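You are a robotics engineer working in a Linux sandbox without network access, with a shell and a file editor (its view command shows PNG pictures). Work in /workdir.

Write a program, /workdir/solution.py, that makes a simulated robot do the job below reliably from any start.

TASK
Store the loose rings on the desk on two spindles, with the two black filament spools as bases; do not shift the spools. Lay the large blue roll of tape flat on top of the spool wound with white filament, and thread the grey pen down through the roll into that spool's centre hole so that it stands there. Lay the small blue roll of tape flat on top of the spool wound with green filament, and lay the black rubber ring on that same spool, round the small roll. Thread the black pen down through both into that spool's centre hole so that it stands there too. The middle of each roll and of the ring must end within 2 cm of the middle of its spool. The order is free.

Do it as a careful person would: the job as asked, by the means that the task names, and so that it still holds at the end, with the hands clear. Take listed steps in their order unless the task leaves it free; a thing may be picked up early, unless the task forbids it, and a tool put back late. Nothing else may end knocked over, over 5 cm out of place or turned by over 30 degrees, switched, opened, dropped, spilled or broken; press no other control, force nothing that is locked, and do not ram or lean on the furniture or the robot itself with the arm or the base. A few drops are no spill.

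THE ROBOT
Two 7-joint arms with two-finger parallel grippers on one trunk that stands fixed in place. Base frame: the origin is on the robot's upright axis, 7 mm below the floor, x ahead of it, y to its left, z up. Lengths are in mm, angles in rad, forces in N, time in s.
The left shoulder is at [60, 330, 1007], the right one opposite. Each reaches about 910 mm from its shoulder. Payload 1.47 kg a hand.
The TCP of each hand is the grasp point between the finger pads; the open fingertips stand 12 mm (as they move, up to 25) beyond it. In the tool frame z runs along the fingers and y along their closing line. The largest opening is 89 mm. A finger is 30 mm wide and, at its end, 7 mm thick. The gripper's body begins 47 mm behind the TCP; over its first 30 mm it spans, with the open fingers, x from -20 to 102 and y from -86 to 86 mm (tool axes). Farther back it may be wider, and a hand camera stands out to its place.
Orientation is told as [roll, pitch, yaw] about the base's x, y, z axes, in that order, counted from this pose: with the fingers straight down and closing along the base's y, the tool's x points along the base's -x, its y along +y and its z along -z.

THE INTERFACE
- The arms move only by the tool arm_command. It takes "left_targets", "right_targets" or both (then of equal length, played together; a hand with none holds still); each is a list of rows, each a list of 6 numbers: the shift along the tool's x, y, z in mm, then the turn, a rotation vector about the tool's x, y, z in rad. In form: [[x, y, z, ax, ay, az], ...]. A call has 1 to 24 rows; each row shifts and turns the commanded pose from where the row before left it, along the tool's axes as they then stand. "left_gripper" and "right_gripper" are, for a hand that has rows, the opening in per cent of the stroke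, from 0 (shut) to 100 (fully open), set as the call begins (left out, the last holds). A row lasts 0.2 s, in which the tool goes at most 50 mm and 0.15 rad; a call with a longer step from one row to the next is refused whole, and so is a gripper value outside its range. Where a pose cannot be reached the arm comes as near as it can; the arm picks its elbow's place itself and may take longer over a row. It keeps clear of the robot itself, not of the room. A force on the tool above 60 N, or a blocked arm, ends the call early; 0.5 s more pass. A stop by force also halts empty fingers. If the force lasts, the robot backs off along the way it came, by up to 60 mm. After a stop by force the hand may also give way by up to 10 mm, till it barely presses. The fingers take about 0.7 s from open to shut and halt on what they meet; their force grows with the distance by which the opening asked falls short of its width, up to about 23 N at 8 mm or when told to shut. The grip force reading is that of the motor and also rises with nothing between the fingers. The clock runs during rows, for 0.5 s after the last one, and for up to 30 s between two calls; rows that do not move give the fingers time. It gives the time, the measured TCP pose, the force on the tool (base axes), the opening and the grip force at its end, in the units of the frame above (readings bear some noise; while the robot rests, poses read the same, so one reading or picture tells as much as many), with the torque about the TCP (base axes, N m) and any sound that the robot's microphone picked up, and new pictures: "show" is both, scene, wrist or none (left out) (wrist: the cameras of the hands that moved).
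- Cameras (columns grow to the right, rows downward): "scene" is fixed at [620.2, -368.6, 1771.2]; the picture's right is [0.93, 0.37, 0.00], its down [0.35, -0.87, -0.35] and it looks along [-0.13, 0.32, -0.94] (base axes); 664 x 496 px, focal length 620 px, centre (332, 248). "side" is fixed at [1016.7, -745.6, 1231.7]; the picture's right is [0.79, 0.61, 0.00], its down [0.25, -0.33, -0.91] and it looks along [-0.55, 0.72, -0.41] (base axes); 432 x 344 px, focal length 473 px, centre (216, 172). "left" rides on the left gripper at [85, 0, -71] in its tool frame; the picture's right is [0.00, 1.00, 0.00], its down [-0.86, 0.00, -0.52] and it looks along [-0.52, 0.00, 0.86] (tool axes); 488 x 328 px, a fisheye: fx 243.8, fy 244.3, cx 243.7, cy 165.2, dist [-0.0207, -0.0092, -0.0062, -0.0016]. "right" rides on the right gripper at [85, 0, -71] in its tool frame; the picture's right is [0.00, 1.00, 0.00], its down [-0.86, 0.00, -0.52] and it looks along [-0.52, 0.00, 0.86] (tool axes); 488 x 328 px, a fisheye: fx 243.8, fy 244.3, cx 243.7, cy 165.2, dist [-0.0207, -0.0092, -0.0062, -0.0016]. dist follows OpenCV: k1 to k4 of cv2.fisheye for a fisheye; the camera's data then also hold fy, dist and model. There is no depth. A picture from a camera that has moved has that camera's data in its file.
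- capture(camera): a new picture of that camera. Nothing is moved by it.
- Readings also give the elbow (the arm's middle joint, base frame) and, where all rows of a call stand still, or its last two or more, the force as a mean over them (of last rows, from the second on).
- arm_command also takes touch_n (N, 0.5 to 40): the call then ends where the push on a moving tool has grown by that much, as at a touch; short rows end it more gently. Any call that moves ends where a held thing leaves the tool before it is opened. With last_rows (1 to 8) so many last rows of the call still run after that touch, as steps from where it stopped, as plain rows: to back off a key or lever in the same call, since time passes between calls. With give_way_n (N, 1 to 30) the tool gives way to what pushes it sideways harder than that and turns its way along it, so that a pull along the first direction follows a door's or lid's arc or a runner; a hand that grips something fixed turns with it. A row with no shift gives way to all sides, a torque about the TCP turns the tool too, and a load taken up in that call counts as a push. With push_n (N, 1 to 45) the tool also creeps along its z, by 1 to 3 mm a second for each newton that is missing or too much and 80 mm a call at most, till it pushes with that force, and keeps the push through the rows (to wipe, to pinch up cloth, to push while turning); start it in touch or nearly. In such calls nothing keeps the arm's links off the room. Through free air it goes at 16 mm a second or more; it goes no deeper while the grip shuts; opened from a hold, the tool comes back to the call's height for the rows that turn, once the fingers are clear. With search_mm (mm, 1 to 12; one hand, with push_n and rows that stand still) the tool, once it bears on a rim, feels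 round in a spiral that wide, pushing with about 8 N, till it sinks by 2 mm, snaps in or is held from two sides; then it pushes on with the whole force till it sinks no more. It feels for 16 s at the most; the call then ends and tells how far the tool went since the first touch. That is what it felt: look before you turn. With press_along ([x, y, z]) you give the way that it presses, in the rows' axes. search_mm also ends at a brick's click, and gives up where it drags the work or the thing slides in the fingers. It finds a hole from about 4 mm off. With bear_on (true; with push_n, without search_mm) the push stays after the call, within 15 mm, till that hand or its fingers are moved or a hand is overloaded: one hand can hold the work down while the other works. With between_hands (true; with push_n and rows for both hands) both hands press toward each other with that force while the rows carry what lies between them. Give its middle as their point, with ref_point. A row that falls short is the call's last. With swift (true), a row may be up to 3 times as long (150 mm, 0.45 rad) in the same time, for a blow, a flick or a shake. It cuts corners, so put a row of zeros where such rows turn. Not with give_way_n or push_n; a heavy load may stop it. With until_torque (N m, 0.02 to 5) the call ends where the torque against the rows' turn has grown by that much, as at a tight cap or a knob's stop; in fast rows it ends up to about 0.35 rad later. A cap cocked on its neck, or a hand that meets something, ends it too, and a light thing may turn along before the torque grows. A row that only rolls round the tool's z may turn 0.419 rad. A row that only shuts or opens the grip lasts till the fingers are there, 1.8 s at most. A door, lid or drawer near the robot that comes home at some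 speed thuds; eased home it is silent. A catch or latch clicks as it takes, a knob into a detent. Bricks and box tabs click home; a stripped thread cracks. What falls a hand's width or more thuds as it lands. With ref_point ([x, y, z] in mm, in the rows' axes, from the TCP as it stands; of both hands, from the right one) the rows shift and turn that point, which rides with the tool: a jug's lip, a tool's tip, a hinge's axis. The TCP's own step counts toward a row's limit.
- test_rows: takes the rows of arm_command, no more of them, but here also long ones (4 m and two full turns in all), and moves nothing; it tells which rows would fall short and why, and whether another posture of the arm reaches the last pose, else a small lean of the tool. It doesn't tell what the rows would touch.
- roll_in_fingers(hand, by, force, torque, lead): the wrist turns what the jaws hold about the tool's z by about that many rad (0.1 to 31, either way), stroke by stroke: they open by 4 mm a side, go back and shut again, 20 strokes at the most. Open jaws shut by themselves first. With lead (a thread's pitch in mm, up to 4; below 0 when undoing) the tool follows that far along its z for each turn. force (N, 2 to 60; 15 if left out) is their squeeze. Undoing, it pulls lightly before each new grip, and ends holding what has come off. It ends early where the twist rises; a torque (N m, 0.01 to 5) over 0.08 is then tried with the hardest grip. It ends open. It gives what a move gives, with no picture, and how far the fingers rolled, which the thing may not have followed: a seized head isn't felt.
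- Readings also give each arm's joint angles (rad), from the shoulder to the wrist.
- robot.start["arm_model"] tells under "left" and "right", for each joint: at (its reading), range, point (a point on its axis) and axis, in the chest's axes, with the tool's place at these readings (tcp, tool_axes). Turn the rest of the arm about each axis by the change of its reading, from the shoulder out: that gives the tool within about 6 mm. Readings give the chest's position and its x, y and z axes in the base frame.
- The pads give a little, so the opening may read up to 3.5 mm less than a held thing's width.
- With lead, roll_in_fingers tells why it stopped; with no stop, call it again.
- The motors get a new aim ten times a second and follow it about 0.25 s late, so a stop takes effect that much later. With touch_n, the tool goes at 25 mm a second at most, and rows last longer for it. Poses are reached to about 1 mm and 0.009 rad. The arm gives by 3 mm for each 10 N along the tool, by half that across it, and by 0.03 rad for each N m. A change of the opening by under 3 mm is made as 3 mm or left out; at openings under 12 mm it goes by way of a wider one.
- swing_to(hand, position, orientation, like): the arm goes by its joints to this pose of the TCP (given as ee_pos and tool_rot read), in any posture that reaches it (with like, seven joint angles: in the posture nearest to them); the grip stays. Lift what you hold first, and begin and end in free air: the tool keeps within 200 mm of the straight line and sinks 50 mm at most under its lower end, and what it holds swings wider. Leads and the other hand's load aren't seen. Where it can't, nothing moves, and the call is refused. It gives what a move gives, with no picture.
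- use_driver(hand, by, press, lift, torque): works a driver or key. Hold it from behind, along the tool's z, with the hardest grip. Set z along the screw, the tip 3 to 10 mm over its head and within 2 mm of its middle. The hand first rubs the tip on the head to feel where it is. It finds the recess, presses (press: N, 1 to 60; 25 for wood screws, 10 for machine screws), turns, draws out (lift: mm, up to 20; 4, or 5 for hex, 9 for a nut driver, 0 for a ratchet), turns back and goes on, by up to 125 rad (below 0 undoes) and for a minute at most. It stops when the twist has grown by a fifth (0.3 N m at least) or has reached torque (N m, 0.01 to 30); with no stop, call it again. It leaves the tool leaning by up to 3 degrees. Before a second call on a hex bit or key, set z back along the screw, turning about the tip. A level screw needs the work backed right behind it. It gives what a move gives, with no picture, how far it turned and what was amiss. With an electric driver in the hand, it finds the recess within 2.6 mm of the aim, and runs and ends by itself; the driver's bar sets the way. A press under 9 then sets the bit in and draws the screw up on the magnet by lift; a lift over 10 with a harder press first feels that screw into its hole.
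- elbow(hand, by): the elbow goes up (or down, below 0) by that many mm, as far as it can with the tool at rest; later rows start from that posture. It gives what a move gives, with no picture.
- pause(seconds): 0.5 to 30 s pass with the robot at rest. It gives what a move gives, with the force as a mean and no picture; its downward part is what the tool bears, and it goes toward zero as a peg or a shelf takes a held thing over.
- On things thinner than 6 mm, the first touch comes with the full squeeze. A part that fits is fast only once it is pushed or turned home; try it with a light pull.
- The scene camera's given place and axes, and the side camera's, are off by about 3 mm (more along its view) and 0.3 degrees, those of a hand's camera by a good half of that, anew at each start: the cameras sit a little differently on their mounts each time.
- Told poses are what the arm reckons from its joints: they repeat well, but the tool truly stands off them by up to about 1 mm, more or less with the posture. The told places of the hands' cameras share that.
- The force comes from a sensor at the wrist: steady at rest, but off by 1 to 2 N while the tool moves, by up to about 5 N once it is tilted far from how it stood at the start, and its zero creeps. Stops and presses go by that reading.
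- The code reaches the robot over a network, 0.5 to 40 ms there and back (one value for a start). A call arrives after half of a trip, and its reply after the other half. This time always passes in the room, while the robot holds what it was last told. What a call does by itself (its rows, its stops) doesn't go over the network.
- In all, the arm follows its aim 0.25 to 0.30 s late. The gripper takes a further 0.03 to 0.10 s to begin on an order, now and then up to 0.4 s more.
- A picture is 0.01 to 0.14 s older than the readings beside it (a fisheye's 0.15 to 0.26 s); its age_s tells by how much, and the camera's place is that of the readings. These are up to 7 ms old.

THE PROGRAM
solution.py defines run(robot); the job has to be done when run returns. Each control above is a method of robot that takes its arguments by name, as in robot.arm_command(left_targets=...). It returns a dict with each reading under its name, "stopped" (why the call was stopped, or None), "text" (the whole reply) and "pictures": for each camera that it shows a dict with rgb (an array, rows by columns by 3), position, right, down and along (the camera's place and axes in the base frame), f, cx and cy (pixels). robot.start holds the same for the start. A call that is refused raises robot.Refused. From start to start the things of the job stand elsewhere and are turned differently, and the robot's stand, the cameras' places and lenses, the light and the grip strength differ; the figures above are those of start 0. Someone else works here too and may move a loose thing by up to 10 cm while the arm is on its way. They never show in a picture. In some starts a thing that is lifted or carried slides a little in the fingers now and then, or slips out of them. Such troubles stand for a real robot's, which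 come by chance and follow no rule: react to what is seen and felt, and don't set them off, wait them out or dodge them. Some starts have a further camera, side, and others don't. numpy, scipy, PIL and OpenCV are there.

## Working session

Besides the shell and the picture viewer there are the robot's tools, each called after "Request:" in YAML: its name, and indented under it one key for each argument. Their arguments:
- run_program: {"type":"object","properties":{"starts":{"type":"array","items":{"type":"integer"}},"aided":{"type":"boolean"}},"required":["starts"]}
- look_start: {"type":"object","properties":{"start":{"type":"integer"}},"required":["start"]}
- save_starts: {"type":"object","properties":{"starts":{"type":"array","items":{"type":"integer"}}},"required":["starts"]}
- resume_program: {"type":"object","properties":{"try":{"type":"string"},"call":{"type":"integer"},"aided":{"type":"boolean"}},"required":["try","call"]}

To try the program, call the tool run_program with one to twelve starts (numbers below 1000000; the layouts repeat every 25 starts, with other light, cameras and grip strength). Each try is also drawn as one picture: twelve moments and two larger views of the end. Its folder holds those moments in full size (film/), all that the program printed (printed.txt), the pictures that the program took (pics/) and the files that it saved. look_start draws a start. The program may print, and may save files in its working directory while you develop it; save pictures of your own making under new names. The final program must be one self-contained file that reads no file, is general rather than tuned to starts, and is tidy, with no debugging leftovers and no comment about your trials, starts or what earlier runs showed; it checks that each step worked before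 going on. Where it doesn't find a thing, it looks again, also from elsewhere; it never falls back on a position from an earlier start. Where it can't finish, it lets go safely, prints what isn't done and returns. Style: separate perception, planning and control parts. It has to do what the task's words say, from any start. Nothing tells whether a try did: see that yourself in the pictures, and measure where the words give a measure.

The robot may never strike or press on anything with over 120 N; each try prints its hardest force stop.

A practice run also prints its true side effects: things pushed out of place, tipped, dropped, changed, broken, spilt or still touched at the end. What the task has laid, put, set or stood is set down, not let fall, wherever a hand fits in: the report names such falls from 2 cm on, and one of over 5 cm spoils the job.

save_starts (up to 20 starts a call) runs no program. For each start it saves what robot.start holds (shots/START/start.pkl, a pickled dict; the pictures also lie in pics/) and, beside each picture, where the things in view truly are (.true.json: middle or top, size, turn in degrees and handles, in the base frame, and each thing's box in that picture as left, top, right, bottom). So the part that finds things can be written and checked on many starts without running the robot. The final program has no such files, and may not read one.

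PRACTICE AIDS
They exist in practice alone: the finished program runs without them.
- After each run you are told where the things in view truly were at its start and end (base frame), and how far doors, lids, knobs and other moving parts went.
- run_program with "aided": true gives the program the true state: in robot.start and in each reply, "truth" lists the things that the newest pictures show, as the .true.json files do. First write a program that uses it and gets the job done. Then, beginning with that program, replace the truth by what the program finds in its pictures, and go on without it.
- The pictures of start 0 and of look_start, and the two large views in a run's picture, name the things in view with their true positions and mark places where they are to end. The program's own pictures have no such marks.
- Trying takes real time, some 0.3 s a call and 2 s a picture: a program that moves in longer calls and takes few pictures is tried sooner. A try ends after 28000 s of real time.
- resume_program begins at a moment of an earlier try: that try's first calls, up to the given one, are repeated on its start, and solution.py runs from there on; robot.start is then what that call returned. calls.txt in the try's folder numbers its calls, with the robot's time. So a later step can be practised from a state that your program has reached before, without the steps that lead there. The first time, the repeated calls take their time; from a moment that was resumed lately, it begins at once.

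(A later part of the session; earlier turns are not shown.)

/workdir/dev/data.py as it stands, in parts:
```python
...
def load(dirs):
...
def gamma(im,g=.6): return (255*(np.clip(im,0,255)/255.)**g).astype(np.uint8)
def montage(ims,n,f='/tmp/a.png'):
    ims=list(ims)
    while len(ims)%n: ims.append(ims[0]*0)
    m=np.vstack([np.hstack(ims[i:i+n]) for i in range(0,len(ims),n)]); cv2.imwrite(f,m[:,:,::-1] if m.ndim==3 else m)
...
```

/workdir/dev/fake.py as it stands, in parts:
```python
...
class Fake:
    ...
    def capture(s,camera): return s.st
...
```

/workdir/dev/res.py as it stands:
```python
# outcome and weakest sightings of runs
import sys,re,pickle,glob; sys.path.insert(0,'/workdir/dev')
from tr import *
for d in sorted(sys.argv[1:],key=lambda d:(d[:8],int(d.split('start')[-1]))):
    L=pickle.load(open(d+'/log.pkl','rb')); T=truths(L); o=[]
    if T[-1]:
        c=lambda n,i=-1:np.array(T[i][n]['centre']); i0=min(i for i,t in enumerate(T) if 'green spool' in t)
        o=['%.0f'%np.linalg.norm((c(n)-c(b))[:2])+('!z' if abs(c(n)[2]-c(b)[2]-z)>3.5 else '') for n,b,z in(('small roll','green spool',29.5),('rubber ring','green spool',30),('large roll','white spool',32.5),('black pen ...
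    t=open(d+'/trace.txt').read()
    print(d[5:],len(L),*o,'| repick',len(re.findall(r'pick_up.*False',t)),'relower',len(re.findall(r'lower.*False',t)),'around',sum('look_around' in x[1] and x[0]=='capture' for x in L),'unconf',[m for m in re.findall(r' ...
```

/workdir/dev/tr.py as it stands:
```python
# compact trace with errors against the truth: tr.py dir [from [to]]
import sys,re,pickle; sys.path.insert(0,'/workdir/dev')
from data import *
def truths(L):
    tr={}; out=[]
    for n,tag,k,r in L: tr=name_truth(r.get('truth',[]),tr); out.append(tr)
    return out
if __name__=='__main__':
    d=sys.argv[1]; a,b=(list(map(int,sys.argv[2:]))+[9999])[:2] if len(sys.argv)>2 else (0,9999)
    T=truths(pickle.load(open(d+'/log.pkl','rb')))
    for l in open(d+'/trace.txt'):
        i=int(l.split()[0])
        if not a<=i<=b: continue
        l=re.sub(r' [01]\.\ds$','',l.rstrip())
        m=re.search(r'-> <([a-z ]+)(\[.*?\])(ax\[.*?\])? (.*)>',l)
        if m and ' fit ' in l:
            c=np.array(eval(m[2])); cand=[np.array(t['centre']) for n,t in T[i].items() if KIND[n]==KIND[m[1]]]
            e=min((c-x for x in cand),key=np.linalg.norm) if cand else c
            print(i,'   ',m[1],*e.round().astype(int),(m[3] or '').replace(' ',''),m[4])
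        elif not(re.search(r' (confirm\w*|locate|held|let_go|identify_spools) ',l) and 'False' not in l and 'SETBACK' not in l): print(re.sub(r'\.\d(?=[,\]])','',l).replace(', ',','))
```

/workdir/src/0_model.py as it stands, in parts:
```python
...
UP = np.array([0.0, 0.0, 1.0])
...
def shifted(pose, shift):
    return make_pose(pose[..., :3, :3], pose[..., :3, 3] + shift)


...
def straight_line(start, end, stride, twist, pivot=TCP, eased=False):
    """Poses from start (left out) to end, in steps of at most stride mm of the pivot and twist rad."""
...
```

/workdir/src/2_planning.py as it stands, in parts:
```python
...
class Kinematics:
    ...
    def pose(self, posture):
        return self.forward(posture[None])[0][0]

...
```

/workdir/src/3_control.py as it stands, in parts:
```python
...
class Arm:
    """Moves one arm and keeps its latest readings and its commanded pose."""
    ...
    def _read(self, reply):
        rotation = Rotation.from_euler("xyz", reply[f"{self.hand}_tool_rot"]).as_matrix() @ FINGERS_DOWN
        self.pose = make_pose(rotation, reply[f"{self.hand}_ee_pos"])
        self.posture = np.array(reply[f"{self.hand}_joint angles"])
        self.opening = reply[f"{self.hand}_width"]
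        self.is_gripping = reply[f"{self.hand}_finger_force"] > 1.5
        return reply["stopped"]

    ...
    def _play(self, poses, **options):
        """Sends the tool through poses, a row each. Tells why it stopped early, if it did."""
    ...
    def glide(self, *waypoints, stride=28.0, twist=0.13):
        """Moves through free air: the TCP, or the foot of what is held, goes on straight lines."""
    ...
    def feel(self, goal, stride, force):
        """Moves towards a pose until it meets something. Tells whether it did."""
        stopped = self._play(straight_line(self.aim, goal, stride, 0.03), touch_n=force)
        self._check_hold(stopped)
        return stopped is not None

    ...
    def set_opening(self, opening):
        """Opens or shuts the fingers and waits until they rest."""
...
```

```bash
cd /workdir && cat src/3_control.py; cat dev/rec.py; cat dev/ed.py; python dev/res.py runs/018_*
```

```text
# ======================================================================================
# Control
# ======================================================================================

ROWS_PER_CALL = 24
STILL_ROW = [0.0] * 6


class Arm:
    """Moves one arm and keeps its latest readings and its commanded pose."""

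    def __init__(self, robot, hand):
        self.robot, self.hand, self.camera = robot, hand, HandCamera()
        self.kinematics = Kinematics(robot.start["arm_model"][hand], np.array(robot.start["chest position"]))
        self._read(robot.start)
        self.aim = self.pose
        self.held = None
        self.trail = []

    def _read(self, reply):
        rotation = Rotation.from_euler("xyz", reply[f"{self.hand}_tool_rot"]).as_matrix() @ FINGERS_DOWN
        self.pose = make_pose(rotation, reply[f"{self.hand}_ee_pos"])
        self.posture = np.array(reply[f"{self.hand}_joint angles"])
        self.opening = reply[f"{self.hand}_width"]
        self.is_gripping = reply[f"{self.hand}_finger_force"] > 1.5
        return reply["stopped"]

    def _command(self, rows, **options):
        try:
            return self._read(self.robot.arm_command(**{f"{self.hand}_targets": rows}, **options))
        except self.robot.Refused as refusal:
            raise Setback(f"the {self.hand} arm refused a move: {refusal}") from refusal

    def _play(self, poses, **options):
        """Sends the tool through poses, a row each. Tells why it stopped early, if it did."""
        for first in range(0, len(poses), ROWS_PER_CALL):
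            part = [self.aim, *poses[first:first + ROWS_PER_CALL]]
            stopped = self._command([np.concatenate(pose_step(a, b)).tolist() for a, b in zip(part, part[1:])],
                                    **options)
            self.aim = part[-1]
            if stopped:
                passed = np.concatenate([part[:1], *(straight_line(a, b, 0.2, 0.002) for a, b in zip(part, part[1:]))])
                nearest = passed[np.linalg.norm(passed[:, :3, 3] - self.pose[:3, 3], axis=1).argmin()]
                self.aim = self.pose if "measured one" in stopped else nearest
                return stopped
            shift, spin = pose_step(self.pose, self.aim)
            if np.linalg.norm(shift) > 6.0 or np.linalg.norm(spin) > 0.05:
                self.aim = self.pose
                return "it fell short"
        return None

    def _check_hold(self, stopped):
        if self.held and (not self.is_gripping or "left the tool" in (stopped or "")):
            raise Slip(f"the {self.held.name} slipped")

    def glide(self, *waypoints, stride=28.0, twist=0.13):
        """Moves through free air: the TCP, or the foot of what is held, goes on straight lines."""
        pivot = self.held.foot if self.held else TCP
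        stops = [self.aim, *waypoints]
        stopped = self._play(np.concatenate([straight_line(a, b, stride, twist, pivot, eased=True)
                                             for a, b in zip(stops, waypoints)]))
        self._check_hold(stopped)
        if stopped:
            raise Setback(f"the {self.hand} arm did not get through: {stopped}")

    def carry(self, way):
        """Glides through poses and remembers them as the way back."""
        for pose in way:
            self.glide(pose)
            self.trail.append(pose)

    def feel(self, goal, stride, force):
        """Moves towards a pose until it meets something. Tells whether it did."""
        stopped = self._play(straight_line(self.aim, goal, stride, 0.03), touch_n=force)
        self._check_hold(stopped)
        return stopped is not None

    def picture(self):
        """The hand camera's view once the arm has come to rest."""
        self._read(self.robot.pause(seconds=0.5))
        self._check_hold(None)
        return self.camera.view(self.robot.capture(camera=self.hand)["pictures"][self.hand], self.pose, self.opening)

    def swing(self, posture, splits=2):
        """Moves by the joints; a swing that is refused as too wide is made in halves."""
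        pose = self.kinematics.pose(posture)
        orientation = Rotation.from_matrix(pose[:3, :3] @ FINGERS_DOWN).as_euler("xyz")
        try:
            stopped = self._read(self.robot.swing_to(hand=self.hand, position=pose[:3, 3].tolist(),
                                                     orientation=orientation.tolist(), like=posture.tolist()))
        except self.robot.Refused as refusal:
            if not splits:
                raise Setback(f"the {self.hand} arm cannot swing there: {refusal}") from refusal
            self.swing((self.posture + posture) / 2, splits - 1)
            self.swing(posture, splits - 1)
            return
        self.aim = self.pose if stopped else pose
        if stopped:
            raise Setback(f"the {self.hand} arm did not get through: {stopped}")

    def set_opening(self, opening):
        """Opens or shuts the fingers and waits until they rest."""
        for _ in range(3):
            before = self.opening
            self._command([STILL_ROW] * 2, **{f"{self.hand}_gripper": min(100.0, 100 * opening / FULL_OPENING)})
            if abs(self.opening - opening) < 1.5 or abs(self.opening - before) < 0.5:
                return



# ---- development recorder ----
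class _Rec:
    def __init__(s,robot):
        s._r=robot; s.start=robot.start; s.Refused=robot.Refused; s.log=[('start','',{},robot.start)]
    def __getattr__(s,n):
        f=getattr(s._r,n)
        def g(**k):
            import sys
            fr=sys._getframe(1); st=[]
            while fr and len(st)<9: st.append(fr.f_code.co_name); fr=fr.f_back
            r=f(**k); s.log.append((n,'<'.join(x for x in st if x not in('w','g')),k,r))
            return r
        return g
_run=run
def run(robot):
    import pickle,time
    r=_Rec(robot); ev=[]; out=open('trace.txt','w')
    def brief(x):
        if isinstance(x,Thing): return f'{x.name}{x.centre.round(1).tolist()}'+(f'ax{x.axis.round(2).tolist()}' if x.tilt>.005 else '')
        if isinstance(x,Sighting): return f'<{brief(x.thing)} v{x.in_view:.2f} e{x.edges:.2f} c{x.colour:.2f}>'
        if isinstance(x,Grasp): return f'G({x.hand} cost{x.cost:.1f} lean{np.degrees(np.arcsin(x.pose[2,0])):.0f} o{x.opening:.0f} {x.pose[:3,3].round().tolist()})'
        if isinstance(x,(list,tuple)): return '['+' '.join(filter(None,map(brief,x)))+']'
        if isinstance(x,(str,bool,np.bool_,type(None))): return str(x)
        if isinstance(x,float): return f'{x:.2f}'
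        return ''
    depth=[0]
    def wrap(cls,n):
        f=getattr(cls,n)
        def w(self,*a,**k):
            t=time.process_time(); depth[0]+=1
            try: v=f(self,*a,**k)
            except Setback as e: v='SETBACK '+str(e); raise
            except Exception as e: v='ERROR'; raise
            finally:
                depth[0]-=1
                print(len(r.log)-1,' '*depth[0]+n,brief(a[:2]),'->',brief(v),'%.1fs'%(time.process_time()-t),file=out,flush=True)
                if isinstance(v,Sighting): ev.append((len(r.log)-1,n,v.thing.name,v.thing.centre,v.thing.axis,v.in_view,v.edges,v.colour))
            return v
        setattr(cls,n,w)
    for cls,ns in ((Sight,'fit greenness lightness'),(Tracker,[n for n in vars(Tracker) if n[0]!='_']),(Planner,'grasp adjusted relay'),(World,'set_desk_height'),(Job,'survey store pick_up descend put_down lower let_go')):
        for n in (ns.split() if isinstance(ns,str) else ns): wrap(cls,n)
    try: _run(r)
    finally: pickle.dump(r.log,open('log.pkl','wb')); pickle.dump(ev,open('ev.pkl','wb'))
M,P,L,C,J=['/workdir/src/'+x for x in('0_model.py','1_perception.py','2_planning.py','3_control.py','4_job.py')]
def sub(path, old, new):
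    s=open(path).read(); assert s.count(old)==1,(path,old,s.count(old)); open(path,'w').write(s.replace(old,new))
def between(path, a, b, new):
    s=open(path).read(); i=s.index(a); j=s.index(b,i+1) if b else len(s); open(path,'w').write(s[:i]+new+s[j:])
018_start1 239 1 8 3 2 3 sp 0 0 | repick 0 relower 0 around 0 unconf [] | small roll slipped. black pen slipped. 
018_start3 180 2 7 2 1 1 sp 0 0 | repick 2 relower 0 around 0 unconf [('72', 'large'), ('132', 'black')] | black pen is not seen where it was set down. 
018_start4 290 1 5 1 2 0 sp 0 0 | repick 4 relower 0 around 0 unconf [('17', 'small'), ('61', 'rubber'), ('74', 'rubber'), ('211', 'black'), ('240', 'black'), ('282', 'black'), ('285', 'black'), ('288', 'black')] | black pen slipped. grey pen slipped. grey pen slipped. 
018_start6 171 1 5 1 3 1 sp 0 0 | repick 2 relower 0 around 0 unconf [('70', 'large')] | 
018_start7 180 1 8 2 0 1 sp 0 0 | repick 2 relower 0 around 0 unconf [('16', 'small'), ('172', 'black'), ('175', 'black'), ('178', 'black')] | 
018_start8 479 1 283!z 1 2 1 sp 0 0 | repick 0 relower 9 around 0 unconf [('473', 'black')] | rubber ring did not go down to its place. rubber ring did not go down to its place. rubber ring did not go down to its place. rubber ring did not go down to its place. rubber ring did not go down to its place. rubber ring did not go down to its place. rubber ring did not go down to its place. rubber ring did not go down to its place. rubber ring did not go down to its place. left arm cannot swing 
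```

```bash
cd /workdir && cat dev/tr.py dev/calls.py dev/common.py; python dev/tr.py runs/018_start8 30 110 | cut -c1-220
```

```text
# compact trace with errors against the truth: tr.py dir [from [to]]
import sys,re,pickle; sys.path.insert(0,'/workdir/dev')
from data import *
def truths(L):
    tr={}; out=[]
    for n,tag,k,r in L: tr=name_truth(r.get('truth',[]),tr); out.append(tr)
    return out
if __name__=='__main__':
    d=sys.argv[1]; a,b=(list(map(int,sys.argv[2:]))+[9999])[:2] if len(sys.argv)>2 else (0,9999)
    T=truths(pickle.load(open(d+'/log.pkl','rb')))
    for l in open(d+'/trace.txt'):
        i=int(l.split()[0])
        if not a<=i<=b: continue
        l=re.sub(r' [01]\.\ds$','',l.rstrip())
        m=re.search(r'-> <([a-z ]+)(\[.*?\])(ax\[.*?\])? (.*)>',l)
        if m and ' fit ' in l:
            c=np.array(eval(m[2])); cand=[np.array(t['centre']) for n,t in T[i].items() if KIND[n]==KIND[m[1]]]
            e=min((c-x for x in cand),key=np.linalg.norm) if cand else c
            print(i,'   ',m[1],*e.round().astype(int),(m[3] or '').replace(' ',''),m[4])
        elif not(re.search(r' (confirm\w*|locate|held|let_go|identify_spools) ',l) and 'False' not in l and 'SETBACK' not in l): print(re.sub(r'\.\d(?=[,\]])','',l).replace(', ',','))
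import sys,pickle; sys.path.insert(0,'/workdir/dev')
from tr import *
d=sys.argv[1]; a,b=map(int,sys.argv[2:4]); L=pickle.load(open(d+'/log.pkl','rb')); T=truths(L)
for i in range(a,min(b+1,len(L))):
    n,tag,k,r=L[i]
    if n in('capture',): continue
    h=k.get('hand') or ('left' if 'left_targets' in k else 'right' if 'right_targets' in k else None)
    ch=[f"{m}{np.array(t['centre']).astype(int).tolist()}t{t['tilt']:.0f}".replace(', ',',') for m,t in T[i].items() if m in T[i-1] and (np.abs(np.subtract(t['centre'],T[i-1][m]['centre'])).max()>1 or abs(t['tilt']-T[i-1][m]['tilt'])>1)]
    if h: print(i,r['t'],'<'.join([x for x in tag.split('<') if x[:1] not in '_'][:2]),h[0],np.round(r[h+'_ee_pos']).astype(int),'w',r[h+'_width'],'g',r[h+'_finger_force'],'F',np.round(r[h+'_ft_force']).astype(int),(r['stopped'] or '')[11:65].replace(f'({h} hand)',''),*ch)
    elif ch: print(i,n,*ch)
import sys,time; sys.path.insert(0,'/workdir/dev')
from data import *
exec(open('/workdir/src/0_model.py').read()+open('/workdir/src/1_perception.py').read())
D=pickle.load(open('/workdir/dev/desk.pkl','rb'))
def tdesk(s):
    O,u,v,z=D[s%25]; return Desk(np.r_[O,z],np.array([[*u,0],[*v,0],[0,0,1.]]))
def tool(r):
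    h=r['cam']; return make_pose(Rotation.from_euler('xyz',r['rd'][h+'_tool_rot']).as_matrix()@FINGERS_DOWN,r['rd'][h+'_ee_pos'])
CAMS={}
def mkview(r):
    return CAMS.setdefault((r['dir'],r['cam']),HandCamera()).view(r['pic'],tool(r),r['rd'][r['cam']+'_width']) if r['cam'] in HANDS else View(r['pic'])
def tthings(r):
    out={}
    for n,t in r['truth'].items():
        a=np.radians(t['yaw']); ax=UP
        if n in PENS and np.diff(t['foot_top_z'])[0]<100: ax=np.array([np.cos(a),np.sin(a),0])
        out[n]=Thing(n,np.array(t['centre'],float),ax)
    return out
def draw(r,view,things,hid=(),k=1):
    im=gamma(r['pic']['rgb']).copy(); im[view.usable<.5]=im[view.usable<.5]//2+np.uint8([60,0,0]); im=cv2.resize(im,None,fx=k,fy=k,interpolation=cv2.INTER_CUBIC)
    for t in things:
        p=outline(t,view.eye)[0]
        for u in view.project(p[view.shows(p,[*things,*hid])]): cv2.circle(im,tuple(((u+.5)*k-.5).round().astype(int).tolist()),k//2,(0,255,0),-1)
    return im
def crop(r,v,things,hid=(),half=80,k=2):
    im=np.pad(draw(r,v,things,hid,k),((400,400),(400,400),(0,0))); x,y=np.clip(v.project(things[0].centre),0,r['pic']['rgb'].shape[1::-1]).astype(int)*k+400
    return im[y-half*k:y+half*k,x-half*k:x+half*k]
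32   lower [] -> True
36     small roll 0 -1 1  v1.39 e1.00 c1.00
36  put_down [small roll[591,-338,796]] -> None
36 store [small roll] -> None
36  grasp [rubber ring[814,-159,756] rubber ring[590,-338,796]] -> G(right cost1.4 lean-10 o42 [762,-133,775])
40     rubber ring -1 -2 0  v1.14 e1.00 c1.00
40   adjusted [G(right cost1.4 lean-10 o42 [762,-133,775]) rubber ring[590,-338,796]] -> G(right cost1.4 lean-10 o42 [758,-127,775])
43     rubber ring 0 -1 -1  v0.99 e1.00 c1.00
45    set_desk_height [745.88] -> None
46   descend [G(right cost1.4 lean-10 o42 [758,-127,775])] -> True
48     rubber ring 0 0 -1  v0.92 e1.00 c1.00
50  pick_up [G(right cost1.4 lean-10 o42 [762,-133,775]) rubber ring[590,-338,796]] -> True
53     rubber ring 3 6 -7 ax[0.0,-0.06,1.0] v0.77 e0.82 c1.00
53  seat [rubber ring[-0,-59,19]ax[-0.17,-0,-0.98]] -> rubber ring[-7,-57,26]ax[-0.12,-0.03,-0.99]
53     rubber ring 3 6 -7 ax[0.0,-0.06,1.0] v0.77 e0.82 c1.00
53  seat [rubber ring[-0,-59,19]ax[-0.17,-0,-0.98]] -> rubber ring[-7,-57,26]ax[-0.12,-0.03,-0.99]
57     green spool 1 -1 0  v1.87 e0.89 c0.99
57     rubber ring 0 7 -7 ax[-0.01,0.01,1.0] v0.76 e0.82 c1.00
57   seat [rubber ring[-7,-57,26]ax[-0.12,-0.03,-0.99]] -> rubber ring[-7,-57,26]ax[-0.12,-0.03,-0.99]
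60   lower [] -> False
60  put_down [rubber ring[590,-338,796]] -> SETBACK the rubber ring did not go down to its place
60 store [rubber ring] -> SETBACK the rubber ring did not go down to its place
69     white spool 0 0 -2  v1.39 e0.96 c1.00
73     green spool 0 -1 -1  v2.52 e0.93 c0.99
73     small roll -1 0 -1  v1.44 e1.00 c1.00
73     rubber ring 2 -6 -2  v1.14 e1.00 c1.00
73     large roll 1 -5 -2  v1.40 e1.00 c1.00
73     black pen 3 -7 -2 ax[-0.94,-0.35,0.0] v1.00 e0.98 c0.97
73   lightness [black pen[415,-166,750]ax[-0.94,-0.35,0]] -> -1.05
73     grey pen 2 -7 -1 ax[-0.4,-0.92,0.0] v1.00 e0.97 c1.00
73   lightness [grey pen[309,-99,750]ax[-0,-0.92,0]] -> -0.10
73 survey [] -> None
73  grasp [rubber ring[812,-156,755] rubber ring[590,-338,795]] -> G(right cost1.6 lean10 o42 [768,-196,775])
77     rubber ring 1 0 -1  v1.08 e1.00 c1.00
77   adjusted [G(right cost1.6 lean10 o42 [768,-196,775]) rubber ring[590,-338,795]] -> G(right cost1.6 lean10 o42 [767,-191,775])
80     rubber ring 0 -1 0  v0.96 e1.00 c0.99
82    set_desk_height [745.88] -> None
83   descend [G(right cost1.6 lean10 o42 [767,-191,775])] -> True
85     rubber ring 0 -1 0  v0.90 e0.95 c1.00
87  pick_up [G(right cost1.6 lean10 o42 [768,-196,775]) rubber ring[590,-338,795]] -> True
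90     rubber ring 0 0 -7 ax[0.1,0.02,1.0] v0.76 e0.97 c1.00
90  seat [rubber ring[0,-59,19]ax[0.17,0,-0.98]] -> rubber ring[0,-59,19]ax[0.17,0,-0.98]
93     green spool 0 -1 0  v1.98 e0.86 c0.99
93     rubber ring 1 0 -7 ax[0.1,-0.05,0.99] v0.77 e0.87 c1.00
93   seat [rubber ring[0,-59,19]ax[0.17,0,-0.98]] -> rubber ring[0,-59,19]ax[0.17,0,-0.98]
96   lower [] -> False
96  put_down [rubber ring[590,-338,795]] -> SETBACK the rubber ring did not go down to its place
96 store [rubber ring] -> SETBACK the rubber ring did not go down to its place
106     white spool 0 0 -2  v1.39 e0.96 c1.00
```

```bash
cd /workdir && python dev/calls.py runs/018_start8 43 66 | cut -c1-200;  python dev/calls.py runs/018_start8 84 98 | cut -c1-200; cat dev/data.py | head -60
```

```text
44 61.9 feel<descend r [ 758 -127  781] w 42.0 g 0.0 F [0 0 0] 
45 64.3 feel<descend r [ 758 -127  773] w 42.0 g 0.1 F [0 0 1] row 10 : the force on the tool changed by 
46 65.5 glide<descend r [ 758 -127  774] w 42.0 g 0.1 F [0 0 0] 
49 67.8 set_opening<pick_up r [ 758 -127  775] w 21.6 g 28.1 F [-1  0  1] 
50 68.8 set_opening<pick_up r [ 758 -127  775] w 21.6 g 27.7 F [-1  0  0] 
51 70.4 glide<carry r [ 759 -127  854] w 21.6 g 27.6 F [ 0  0 -2]  rubber ring[811,-152,835]t0
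54 72.8 glide<carry r [ 759 -127  855] w 21.6 g 27.8 F [ 0  0 -1] 
55 76.0 glide<carry r [ 527 -350  858] w 21.6 g 27.8 F [ 0  0 -1]  rubber ring[585,-346,841]t3
58 78.4 glide<lower r [ 527 -350  858] w 21.2 g 28.0 F [ 0  0 -1] 
59 81.4 feel<lower r [ 527 -350  829] w 21.2 g 27.3 F [0 0 0] row 11 : the force on the tool changed by  rubber ring[586,-346,813]t4
60 82.8 glide<lower r [ 527 -351  858] w 21.2 g 28.1 F [ 0  0 -2]  rubber ring[586,-347,842]t3
61 88.1 glide<let_go r [ 757 -127  781] w 21.2 g 28.4 F [ 0  0 -1]  rubber ring[810,-152,760]t4
62 89.4 feel<let_go r [ 757 -127  781] w 21.2 g 27.8 F [0 1 0] row 4 : the force on the tool changed by a
63 90.6 set_opening<release r [ 757 -127  781] w 30.4 g 0.1 F [0 0 0]  rubber ring[810,-151,758]t0
64 93.2 glide<release r [ 750 -140  900] w 30.4 g 0.1 F [0 0 0] 
65 95.7 swing<travel r [ 262 -501 1077] w 30.4 g 0.0 F [0 0 0] 
86 119.6 set_opening<pick_up r [ 767 -190  775] w 20.8 g 26.7 F [-1  0  0] 
87 120.6 set_opening<pick_up r [ 767 -190  775] w 20.8 g 26.3 F [-2  0  1] 
88 122.2 glide<carry r [ 766 -191  854] w 20.8 g 26.8 F [ 0  0 -1]  rubber ring[810,-153,836]t0
91 126.5 glide<carry r [ 525 -346  853] w 20.8 g 25.7 F [ 0  0 -1]  rubber ring[583,-340,836]t0
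94 128.9 glide<lower r [ 526 -347  854] w 20.8 g 26.5 F [ 0  0 -1] 
95 131.6 feel<lower r [ 527 -347  830] w 20.8 g 26.9 F [-1  0 -1] row 11 : the force on the tool changed by  rubber ring[585,-340,814]t0
96 132.8 glide<lower r [ 526 -347  854] w 20.8 g 26.2 F [ 0  0 -1]  rubber ring[584,-341,836]t0
97 137.6 glide<let_go r [ 766 -191  781] w 20.4 g 26.2 F [-1  0 -1]  rubber ring[810,-152,762]t3
98 139.2 feel<let_go r [ 767 -191  779] w 20.8 g 26.2 F [-1  0  1] row 5 : the force on the tool changed by a rubber ring[811,-152,760]t2
import pickle,glob,json,numpy as np,cv2,os
KIND={'rubber ring':'ball stand','small roll':'insulating tape','large roll':'masking tape','grey pen':'pen','black pen':'pen','white spool':'filament spool','green spool':'filament spool','red toy':'rubber stress toy'}
def name_truth(T,prev):
    out=dict(prev)
    for n,k in KIND.items():
        c=[t for t in T if t['name']==k]
        if k in('pen','filament spool'):
            if len(c)==2: out[n]=c[n in('black pen','green spool')]
            elif len(c)==1 and n in prev:
                twins=[m for m in KIND if KIND[m]==k and m in prev]
                if min(twins,key=lambda m:np.linalg.norm(np.subtract(prev[m]['centre'],c[0]['centre'])))==n: out[n]=c[0]
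        elif c: out[n]=c[0]
    return out
def load(dirs):
    R=[]
    for d in dirs:
        L=pickle.load(open(d+'/log.pkl','rb')); tr={}; s=int(d.split('start')[-1])
        for i,(n,tag,k,r) in enumerate(L):
            tr=name_truth(r.get('truth',[]),tr)
            if 't' in r: rd={a:b for a,b in r.items() if a not in('pictures','truth','text')}
            if n=='capture': R.append(dict(s=s,i=i,tag=tag,cam=k['camera'],pic=r['pictures'][k['camera']],truth=tr,rd=rd,dir=d))
    return R
def gamma(im,g=.6): return (255*(np.clip(im,0,255)/255.)**g).astype(np.uint8)
def montage(ims,n,f='/tmp/a.png'):
    ims=list(ims)
    while len(ims)%n: ims.append(ims[0]*0)
    m=np.vstack([np.hstack(ims[i:i+n]) for i in range(0,len(ims),n)]); cv2.imwrite(f,m[:,:,::-1] if m.ndim==3 else m)
if __name__=='__main__':
    R=load(sorted(glob.glob('/workdir/runs/00[56]_*'))); pickle.dump(R,open('/workdir/dev/set1.pkl','wb')); print(len(R))
```

```bash
cd /workdir && python dev/calls.py runs/018_start8 0 480 | grep 'feel<lower' | cut -c1-200; cat > /tmp/v.py <<'E'
import sys; sys.path.insert(0,'/workdir/dev')
from data import *
R=load([sys.argv[1]]); ids=list(map(int,sys.argv[2:]))
montage([cv2.resize(gamma(r['pic']['rgb']),(488,328)) for r in R if r['i'] in ids],3 if len(ids)>4 else 2)
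E
cp /tmp/v.py dev/v.py; python dev/v.py runs/018_start8 53 57 90 93
```

```text
31 45.7 feel<lower r [ 593 -338  828] w 60.0 g 27.5 F [0 0 0]  small roll[593,-338,801]t1
32 47.3 feel<lower r [ 593 -338  825] w 60.0 g 27.0 F [0 0 0] row 5 : the force on the tool changed by a small roll[594,-338,798]t1
59 81.4 feel<lower r [ 527 -350  829] w 21.2 g 27.3 F [0 0 0] row 11 : the force on the tool changed by  rubber ring[586,-346,813]t4
95 131.6 feel<lower r [ 527 -347  830] w 20.8 g 26.9 F [-1  0 -1] row 11 : the force on the tool changed by  rubber ring[585,-340,814]t0
133 186.1 feel<lower r [ 527 -342  842] w 21.2 g 28.0 F [ 0  0 -1] row 7 : the force on the tool changed by a rubber ring[585,-337,819]t6
169 239.0 feel<lower r [ 527 -347  830] w 20.8 g 26.3 F [ 0  0 -1] row 10 : the force on the tool changed by  rubber ring[584,-341,813]t0
205 292.8 feel<lower r [ 526 -347  830] w 21.2 g 28.2 F [-1  0 -1] row 11 : the force on the tool changed by  rubber ring[585,-340,812]t0
241 346.5 feel<lower r [ 526 -346  830] w 21.2 g 27.9 F [-1  0 -1] row 11 : the force on the tool changed by  rubber ring[584,-339,812]t0
279 401.3 feel<lower r [ 536 -374  829] w 20.4 g 25.8 F [ 0  0 -2] row 11 : the force on the tool changed by  rubber ring[585,-341,812]t1
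315 454.1 feel<lower r [ 537 -374  830] w 20.4 g 27.4 F [-1  0 -1] row 11 : the force on the tool changed by  rubber ring[585,-342,812]t0
351 507.5 feel<lower r [ 544 -384  833] w 20.8 g 28.3 F [0 0 0] row 10 : the force on the tool changed by  rubber ring[587,-343,814]t1
387 556.7 feel<lower l [549 -47 821] w 20.0 g 26.1 F [ 0 -1  0]  large roll[594,-48,805]t0
388 559.1 feel<lower l [549 -47 816] w 20.0 g 26.2 F [0 0 1] row 9 : the force on the tool changed by as large roll[594,-48,800]t0
428 619.6 feel<lower l [ 567 -335  870] w 10.4 g 18.4 F [0 1 0]  black pen[593,-339,827]t90
429 620.4 feel<lower l [ 567 -335  867] w 10.4 g 17.7 F [0 1 0]  black pen[593,-339,824]t90
430 622.8 feel<lower l [ 567 -335  862] w 10.4 g 18.7 F [0 0 1] row 9 : the force on the tool changed by as black pen[592,-339,818]t90
458 662.7 feel<lower l [572 -51 881] w 10.4 g 18.5 F [0 0 0]  grey pen[597,-46,832]t90
459 663.9 feel<lower l [572 -51 871] w 10.4 g 18.2 F [0 0 0]  grey pen[597,-46,823]t90
460 666.3 feel<lower l [572 -51 866] w 10.4 g 18.2 F [0 1 1] row 9 : the force on the tool changed by as grey pen[597,-46,818]t90
```

View /tmp/a.png

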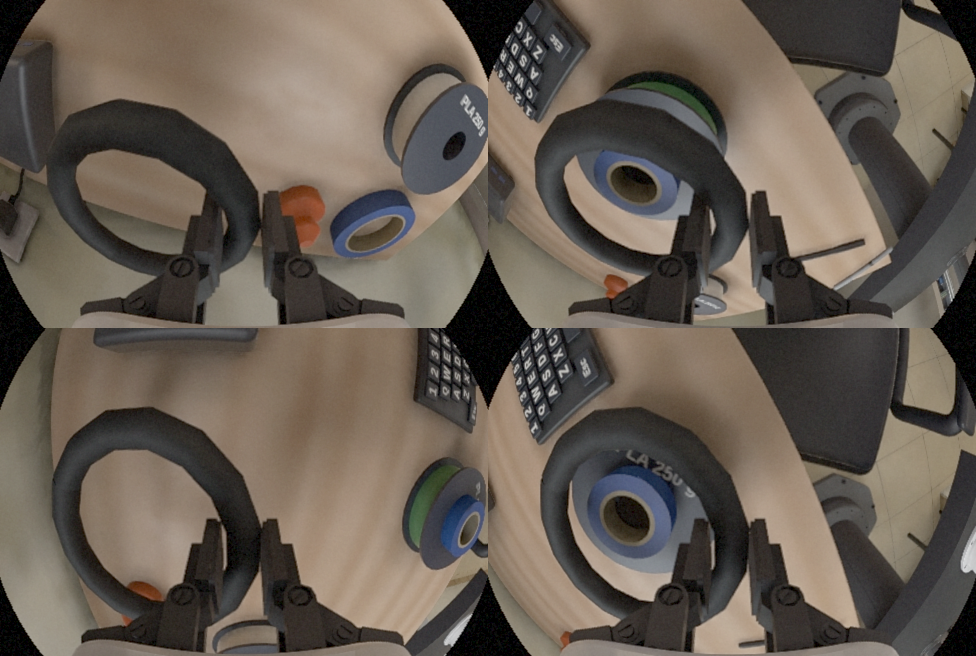

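```bash
cd /workdir && cat > /tmp/q.py <<'E'
import sys,pickle; sys.path.insert(0,'/workdir/dev')
from tr import *
for d in sys.argv[1:]:
    L=pickle.load(open(d+'/log.pkl','rb')); T=truths(L)
    for i,(n,tag,k,r) in enumerate(L):
        if 'feel<lower' in tag and abs(T[i]['rubber ring']['centre'][2]-T[i-1]['rubber ring']['centre'][2])>1:
            h='left' if 'left_targets' in k else 'right'; p=L[i-1][3]
            print(d[-8:],i,len(k[h+'_targets']),p[h+'_ft_force'],r[h+'_ft_force'],p[h+'_torque'],r[h+'_torque'],T[i-1]['rubber ring']['foot_top_z'],T[i]['rubber ring']['foot_top_z'],T[i]['green spool']['foot_top_z'][1],(r['stopped'] or '')[11:130])
E
python /tmp/q.py runs/018_start[8367] | cut -c1-300 | sed 's/the force on the tool changed by//'
```

```text
8_start3 60 11 [-0.2, 0.3, -1.1] [0.2, 0.2, -0.9] [-0.05, 0.05, 0.01] [-0.02, 0.11, 0.0] [811.0, 839.0] [778.0, 806.0] 777.0 
8_start3 61 15 [0.2, 0.2, -0.9] [0.1, -0.1, 0.1] [-0.02, 0.11, 0.0] [-0.02, 0.01, 0.0] [778.0, 806.0] [774.0, 802.0] 777.0 row 7 (left hand):  as much as was asked; the commanded pose now lies on the row's line
8_start6 58 12 [0.3, 0.7, -1.6] [0.1, 0.4, -1.3] [-0.12, 0.11, -0.01] [-0.06, 0.09, 0.0] [807.0, 835.0] [774.0, 802.0] 773.0 
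8_start6 59 15 [0.1, 0.4, -1.3] [-0.3, 1.1, 0.3] [-0.06, 0.09, 0.0] [-0.15, -0.01, 0.0] [774.0, 802.0] [769.0, 797.0] 773.0 row 9 (left hand):  as much as was asked; the commanded pose now lies on the row's line
8_start7 69 12 [-0.3, 0.0, -1.4] [-0.3, -0.2, -1.4] [-0.08, 0.01, -0.01] [-0.05, 0.01, 0.0] [819.0, 848.0] [785.0, 814.0] 784.0 
8_start7 70 14 [-0.3, -0.2, -1.4] [-0.1, 0.1, -0.1] [-0.05, 0.01, 0.0] [-0.06, -0.01, -0.01] [785.0, 814.0] [779.0, 809.0] 784.0 row 10 (right hand):  as much as was asked; the commanded pose now lies on the row's li
8_start8 59 11 [-0.1, 0.3, -1.4] [0.1, 0.1, -0.5] [-0.05, 0.06, 0.01] [-0.04, -0.05, -0.01] [822.0, 860.0] [794.0, 832.0] 788.0 row 11 (right hand):  as much as was asked; the commanded pose now lies on the row's li
8_start8 95 12 [-0.2, 0.1, -1.3] [-0.6, -0.3, -1.2] [-0.02, 0.06, 0.01] [0.03, 0.0, 0.01] [822.0, 850.0] [799.0, 828.0] 788.0 row 11 (right hand):  as much as was asked; the commanded pose now lies on the row's li
8_start8 133 12 [-0.1, 0.2, -1.2] [-0.2, 0.3, -0.8] [-0.06, 0.05, 0.02] [-0.05, 0.0, 0.03] [805.0, 856.0] [794.0, 844.0] 788.0 row 7 (right hand):  as much as was asked; the commanded pose now lies on the row's lin
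8_start8 169 11 [-0.3, 0.2, -1.2] [-0.4, 0.0, -0.8] [-0.03, 0.04, 0.01] [-0.01, 0.02, 0.0] [822.0, 850.0] [799.0, 827.0] 788.0 row 10 (right hand):  as much as was asked; the commanded pose now lies on the row's li
8_start8 205 12 [-0.4, 0.1, -1.4] [-0.6, 0.1, -1.2] [-0.02, 0.02, 0.0] [-0.01, -0.07, 0.02] [821.0, 850.0] [798.0, 827.0] 788.0 row 11 (right hand):  as much as was asked; the commanded pose now lies on the row's li
8_start8 241 12 [-0.9, 0.4, -1.6] [-0.9, 0.3, -1.2] [-0.06, -0.04, 0.02] [-0.05, -0.06, 0.03] [821.0, 851.0] [798.0, 827.0] 788.0 row 11 (right hand):  as much as was asked; the commanded pose now lies on the row's li
8_start8 279 11 [-0.5, 0.1, -1.1] [-0.5, 0.1, -1.5] [-0.08, -0.02, 0.0] [-0.06, 0.0, 0.0] [822.0, 850.0] [797.0, 827.0] 788.0 row 11 (right hand):  as much as was asked; the commanded pose now lies on the row's li
8_start8 315 12 [-0.4, 0.6, -1.1] [-0.8, 0.3, -0.8] [-0.15, -0.02, 0.0] [-0.1, -0.07, -0.01] [821.0, 850.0] [798.0, 826.0] 788.0 row 11 (right hand):  as much as was asked; the commanded pose now lies on the row's li
8_start8 351 11 [-0.5, 0.5, -0.5] [-0.3, 0.3, -0.5] [-0.18, -0.05, 0.01] [-0.16, -0.03, 0.01] [821.0, 851.0] [799.0, 829.0] 788.0 row 10 (right hand):  as much as was asked; the commanded pose now lies on the row's li
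```

```bash
cd /workdir && grep -n "" runs/018_start8/calls.txt | sed -n 92,99p | cut -c1-200; cat src/0_model.py src/1_perception.py src/2_planning.py src/3_control.py > solution.py; cat >> solution.py <<'E'
def run(robot):
    a=Arm(robot,'right') if 'arm_model' in robot.start else None
    if a is None:
        a=Arm.__new__(Arm); a.robot=robot; a.hand='right'; a._read(robot.start); a.aim=a.pose; a.held=None
    top=a.aim
    def F():
        r=robot.pause(seconds=0.6); return r['right_ft_force'],r['right_torque']
    print('start',top[:3,3].round(1),F())
    for k in range(2):
        a.glide(shifted(top,UP*36)); t=a.feel(top,3.0,3.0); print('free air',t,a.pose[2,3],F())
    a.glide(top); t=a.feel(shifted(top,-UP*33),3.0,3.0); print('same',t,a.pose[2,3],F())
    t=a.feel(shifted(top,-UP*33),3.0,3.0); print('on',t,a.pose[2,3],F())
    a.glide(shifted(top,-UP*16))
    for d in range(18,42,2):
        a._play(straight_line(a.aim,shifted(top,-UP*d),1,1)); print(d,a.pose[2,3],F())
E
```

```text
92:92 127.6 s pause
93:93 127.6 s capture
94:94 128.9 s arm_command
95:95 131.6 s arm_command
96:96 132.8 s arm_command
97:97 137.6 s arm_command
98:98 139.2 s arm_command
99:99 140.3 s arm_command
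```

Request:
resume_program:
  try: "018_start8"
  call: 94

```text
start 8: the program ran to its end; ended at 176 s after 37 calls; force stops 0; side effects: filament green is still touched; ball ring is still touched; picture: runs/019_start8/film.png
truly, at the start (base frame, mm): masking tape middle [686.0, 72.0, 760.0], turned -129.0 degrees; filament spool middle [595.0, -47.0, 768.0], turned 128.0 degrees; pen middle [307.0, -92.0, 752.0], turned 66.0 degrees; insulating tape middle [422.0, -37.0, 757.0], turned 30.0 degrees; filament spool middle [592.0, -338.0, 768.0], turned 159.0 degrees; ball stand middle [811.0, -152.0, 758.0], turned 11.0 degrees; pen middle [412.0, -160.0, 752.0], turned -160.0 degrees; flannel shirt middle [420.0, 556.0, 1447.0], turned -51.0 degrees; keyboard esc key middle [660.0, -437.0, 763.0], slid to -0.0 (shut 0.0, open 3.0); checked shirt middle [245.0, 787.0, 1427.0], turned -51.0 degrees; keyboard letter z key middle [684.0, -435.0, 763.0], slid to -0.0 (shut 0.0, open 3.0); keyboard letter a key middle [695.0, -418.0, 763.0], slid to -0.0 (shut 0.0, open 3.0); keyboard letter x key middle [695.0, -451.0, 763.0], slid to -0.0 (shut 0.0, open 3.0); keyboard letter q key middle [708.0, -402.0, 763.0], slid to -0.0 (shut 0.0, open 3.0); keyboard letter s key middle [707.0, -434.0, 763.0], slid to -0.0 (shut 0.0, open 3.0); keyboard letter c key middle [707.0, -467.0, 763.0], slid to -0.0 (shut 0.0, open 3.0)
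truly, at the end (base frame, mm): masking tape middle [686.0, 72.0, 760.0], turned -129.0 degrees; filament spool middle [595.0, -47.0, 768.0], turned 128.0 degrees; pen middle [307.0, -92.0, 752.0], turned 66.0 degrees; insulating tape middle [593.0, -338.0, 797.0], turned -15.0 degrees; filament spool middle [592.0, -338.0, 768.0], turned 159.0 degrees; ball stand middle [585.0, -342.0, 806.0], turned -26.0 degrees; pen middle [412.0, -160.0, 752.0], turned -160.0 degrees; keyboard esc key middle [660.0, -437.0, 763.0], slid to -0.0 (shut 0.0, open 3.0); keyboard letter z key middle [684.0, -435.0, 763.0], slid to -0.0 (shut 0.0, open 3.0); keyboard letter a key middle [695.0, -418.0, 763.0], slid to -0.0 (shut 0.0, open 3.0); keyboard letter q key middle [708.0, -402.0, 763.0], slid to -0.0 (shut 0.0, open 3.0); keyboard one key middle [719.0, -384.0, 763.0], slid to -0.0 (shut 0.0, open 3.0); keyboard letter x key middle [695.0, -451.0, 763.0], slid to -0.0 (shut 0.0, open 3.0); keyboard letter s key middle [707.0, -434.0, 763.0], slid to -0.0 (shut 0.0, open 3.0); keyboard letter w key middle [719.0, -417.0, 763.0], slid to -0.0 (shut 0.0, open 3.0); keyboard two key middle [730.0, -400.0, 763.0], slid to -0.0 (shut 0.0, open 3.0)
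truly, parts that move: keyboard esc key slides from 0 (shut) to 3 (open) mm: -0 at the start, -0 to -0 on the way, -0 at the end; keyboard letter z key slides from 0 (shut) to 3 (open) mm: -0 at the start, -0 to -0 on the way, -0 at the end; keyboard letter a key slides from 0 (shut) to 3 (open) mm: -0 at the start, -0 to -0 on the way, -0 at the end; keyboard letter x key slides from 0 (shut) to 3 (open) mm: -0 at the start, -0 to -0 on the way, -0 at the end; keyboard letter q key slides from 0 (shut) to 3 (open) mm: -0 at the start, -0 to -0 on the way, -0 at the end; keyboard letter s key slides from 0 (shut) to 3 (open) mm: -0 at the start, -0 to -0 on the way, -0 at the end; keyboard letter c key slides from 0 (shut) to 3 (open) mm: -0 at the start, -0 to -0 on the way, -0 at the end; keyboard one key slides from 0 (shut) to 3 (open) mm: -0 at the start, -0 to -0 on the way, -0 at the end
start [ 526.2 -347.   853.6] ([-0.4, 0.2, -1.3], [-0.04, 0.04, 0.02])
free air False 853.2 ([-0.4, 0.3, -1.4], [-0.06, 0.03, 0.02])
free air False 852.8 ([-0.2, -0.4, -1.3], [0.06, 0.06, 0.01])
same True 831.2 ([-0.3, -0.5, 0.9], [0.07, -0.14, -0.01])
on True 831.3 ([-0.9, 0.2, 0.6], [0.04, -0.18, 0.05])
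18 835.9 ([-0.7, -0.1, -1.2], [0.0, -0.02, 0.01])
20 833.6 ([-0.3, -0.1, -1.2], [0.01, 0.03, 0.01])
22 831.9 ([0.0, 0.2, -0.6], [-0.02, 0.01, 0.01])
24 830.8 ([-0.5, -0.1, 1.7], [0.05, -0.28, 0.02])
26 829.8 ([-0.7, 0.3, 3.6], [0.09, -0.43, 0.04])
28 829.0 ([-0.7, 0.0, 4.2], [0.12, -0.48, 0.02])
30 826.3 ([-0.1, 0.3, 3.9], [0.11, -0.52, 0.05])
32 824.7 ([-0.6, 0.2, 4.5], [0.14, -0.54, 0.06])
34 822.5 ([-0.2, -0.2, 3.9], [0.12, -0.53, 0.02])
36 819.8 ([-0.1, 0.3, 3.4], [0.08, -0.44, 0.05])
38 818.0 ([-0.3, 0.4, 4.1], [0.07, -0.53, 0.04])
40 815.7 ([0.5, -0.5, 3.4], [0.12, -0.48, -0.02])
```

```bash
cd /workdir && for s in 3 6 7; do python dev/tr.py runs/018_start$s 0 90 | grep -B1 'seat \[rubber' | grep -v seat | cut -c1-200; done; python dev/tr.py runs/018_start8 0 400 | grep -B1 'seat \[rubber' | grep -v 'seat\|--'; ls runs/019_start8 runs/019_start8/film
```

```text
55     rubber ring 0 -1 -6 ax[0.1,-0.04,0.99] v0.76 e0.95 c1.00
--
58     rubber ring -1 0 -6 ax[0.06,-0.07,1.0] v0.76 e0.77 c1.00
53     rubber ring 0 -1 -2 ax[0.02,-0.02,1.0] v0.76 e0.99 c1.00
--
56     rubber ring -1 -1 -3 ax[0.01,-0.01,1.0] v0.77 e0.81 c1.00
64     rubber ring -1 1 -2 ax[0.04,-0.0,1.0] v0.77 e0.96 c1.00
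--
67     rubber ring -1 1 -2 ax[0.01,0.04,1.0] v0.79 e0.94 c1.00
53     rubber ring 3 6 -7 ax[0.0,-0.06,1.0] v0.77 e0.82 c1.00
53     rubber ring 3 6 -7 ax[0.0,-0.06,1.0] v0.77 e0.82 c1.00
57     rubber ring 0 7 -7 ax[-0.01,0.01,1.0] v0.76 e0.82 c1.00
90     rubber ring 0 0 -7 ax[0.1,0.02,1.0] v0.76 e0.97 c1.00
93     rubber ring 1 0 -7 ax[0.1,-0.05,0.99] v0.77 e0.87 c1.00
128     rubber ring 0 0 -7 ax[0.11,0.01,0.99] v0.75 e0.88 c1.00
131     rubber ring 0 0 -3 ax[0.11,-0.01,0.99] v0.77 e0.57 c1.00
164     rubber ring 1 -6 -4 ax[0.0,0.07,1.0] v0.82 e0.79 c1.00
167     rubber ring 0 -7 -6 ax[0.02,0.06,1.0] v0.79 e0.75 c1.00
200     rubber ring 6 -4 -6 ax[-0.04,0.05,1.0] v0.79 e0.85 c1.00
203     rubber ring 0 -6 -6 ax[0.04,0.05,1.0] v0.81 e0.68 c1.00
236     rubber ring 0 0 -8 ax[0.1,0.06,0.99] v0.75 e0.97 c1.00
239     rubber ring -1 0 -7 ax[0.09,-0.05,0.99] v0.74 e0.80 c1.00
274     rubber ring 0 4 -6 ax[0.06,-0.04,1.0] v0.77 e0.96 c1.00
277     rubber ring -3 3 -6 ax[0.07,-0.01,1.0] v0.76 e0.91 c1.00
310     rubber ring 0 0 -7 ax[0.08,0.07,0.99] v0.76 e0.93 c1.00
313     rubber ring 1 0 -7 ax[0.05,0.09,0.99] v0.75 e0.87 c1.00
346     rubber ring -1 1 -9 ax[0.12,-0.02,0.99] v0.80 e0.86 c1.00
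349     rubber ring 0 0 -9 ax[-0.0,0.14,0.99] v0.77 e0.91 c1.00
runs/019_start8:
calls.txt
film
film.png
printed.txt
solution.py

runs/019_start8/film:
00_0s.png
01_19s.png
02_35s.png
03_47s.png
04_60s.png
05_77s.png
06_88s.png
07_106s.png
08_120s.png
09_134s.png
10_159s.png
11_176s.png
```

View /workdir/runs/019_start8/film.png

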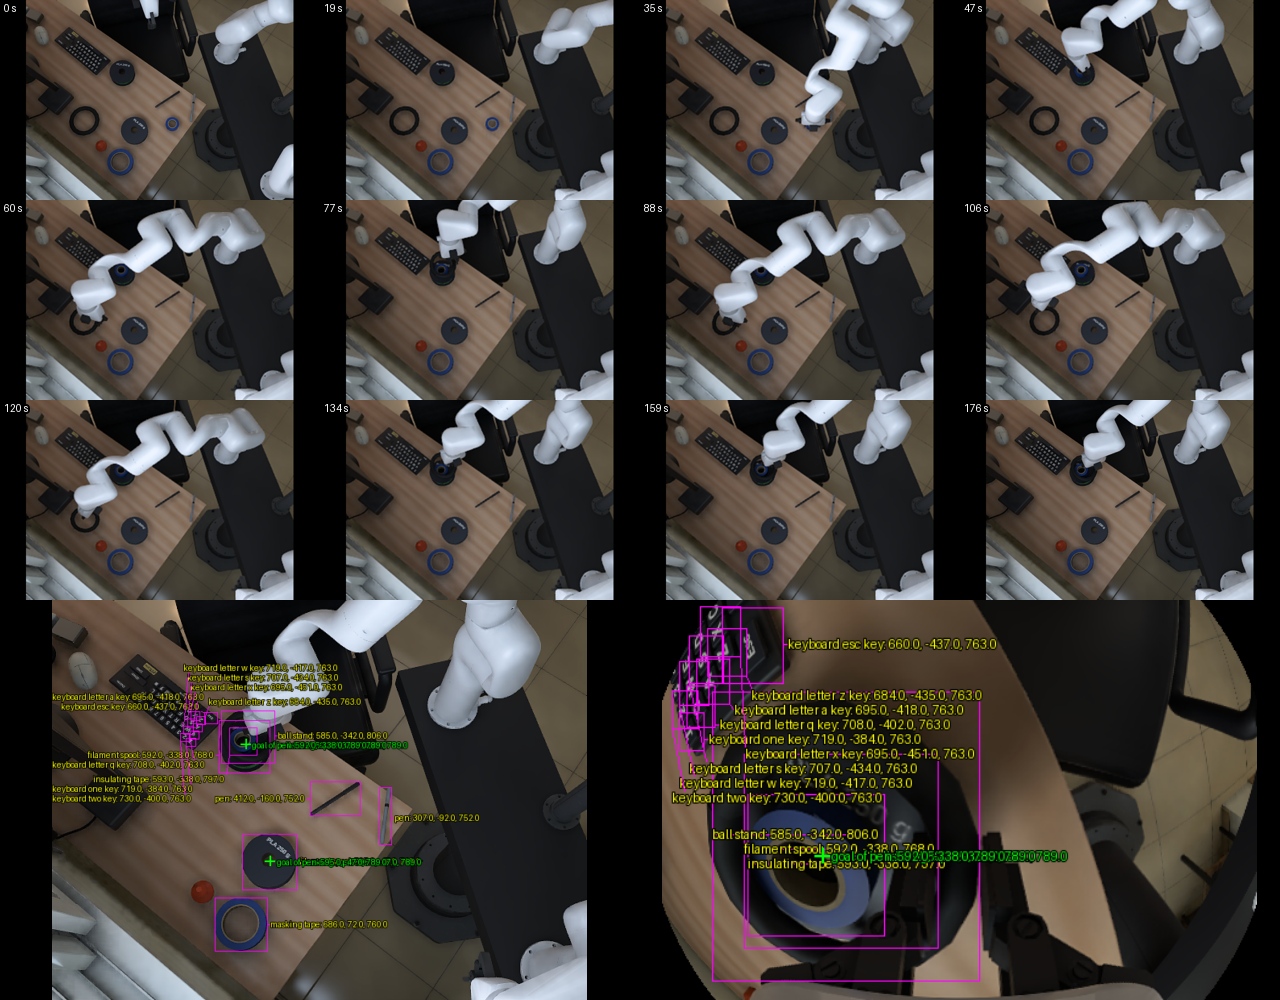

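```bash
cd /workdir && cat src/0_model.py src/1_perception.py src/2_planning.py src/3_control.py > solution.py; cat >> solution.py <<'E'
def run(robot):
    import pickle
    a=Arm.__new__(Arm); a.robot=robot; a.hand='right'; a._read(robot.start); a.aim=a.pose; a.held=None
    top=a.aim; out=[]
    print(robot.start.keys())
    def shot():
        r=robot.pause(seconds=0.6); print(r['right_ee_pos'],r['right_ft_force'],r['right_torque'])
        for c in('right','side','scene'):
            try: r=robot.capture(camera=c); out.append(r['pictures'][c])
            except robot.Refused: pass
        print([t for t in r['truth'] if t['name']=='ball stand'])
    a.glide(shifted(top,-UP*20)); shot()
    a._play(straight_line(a.aim,shifted(top,-UP*37),1,1)); shot()
    a.set_opening(30); shot()
    a.glide(shifted(top,UP*30))
    pickle.dump(out,open('p.pkl','wb'))
E
```

```text
(no output)
```

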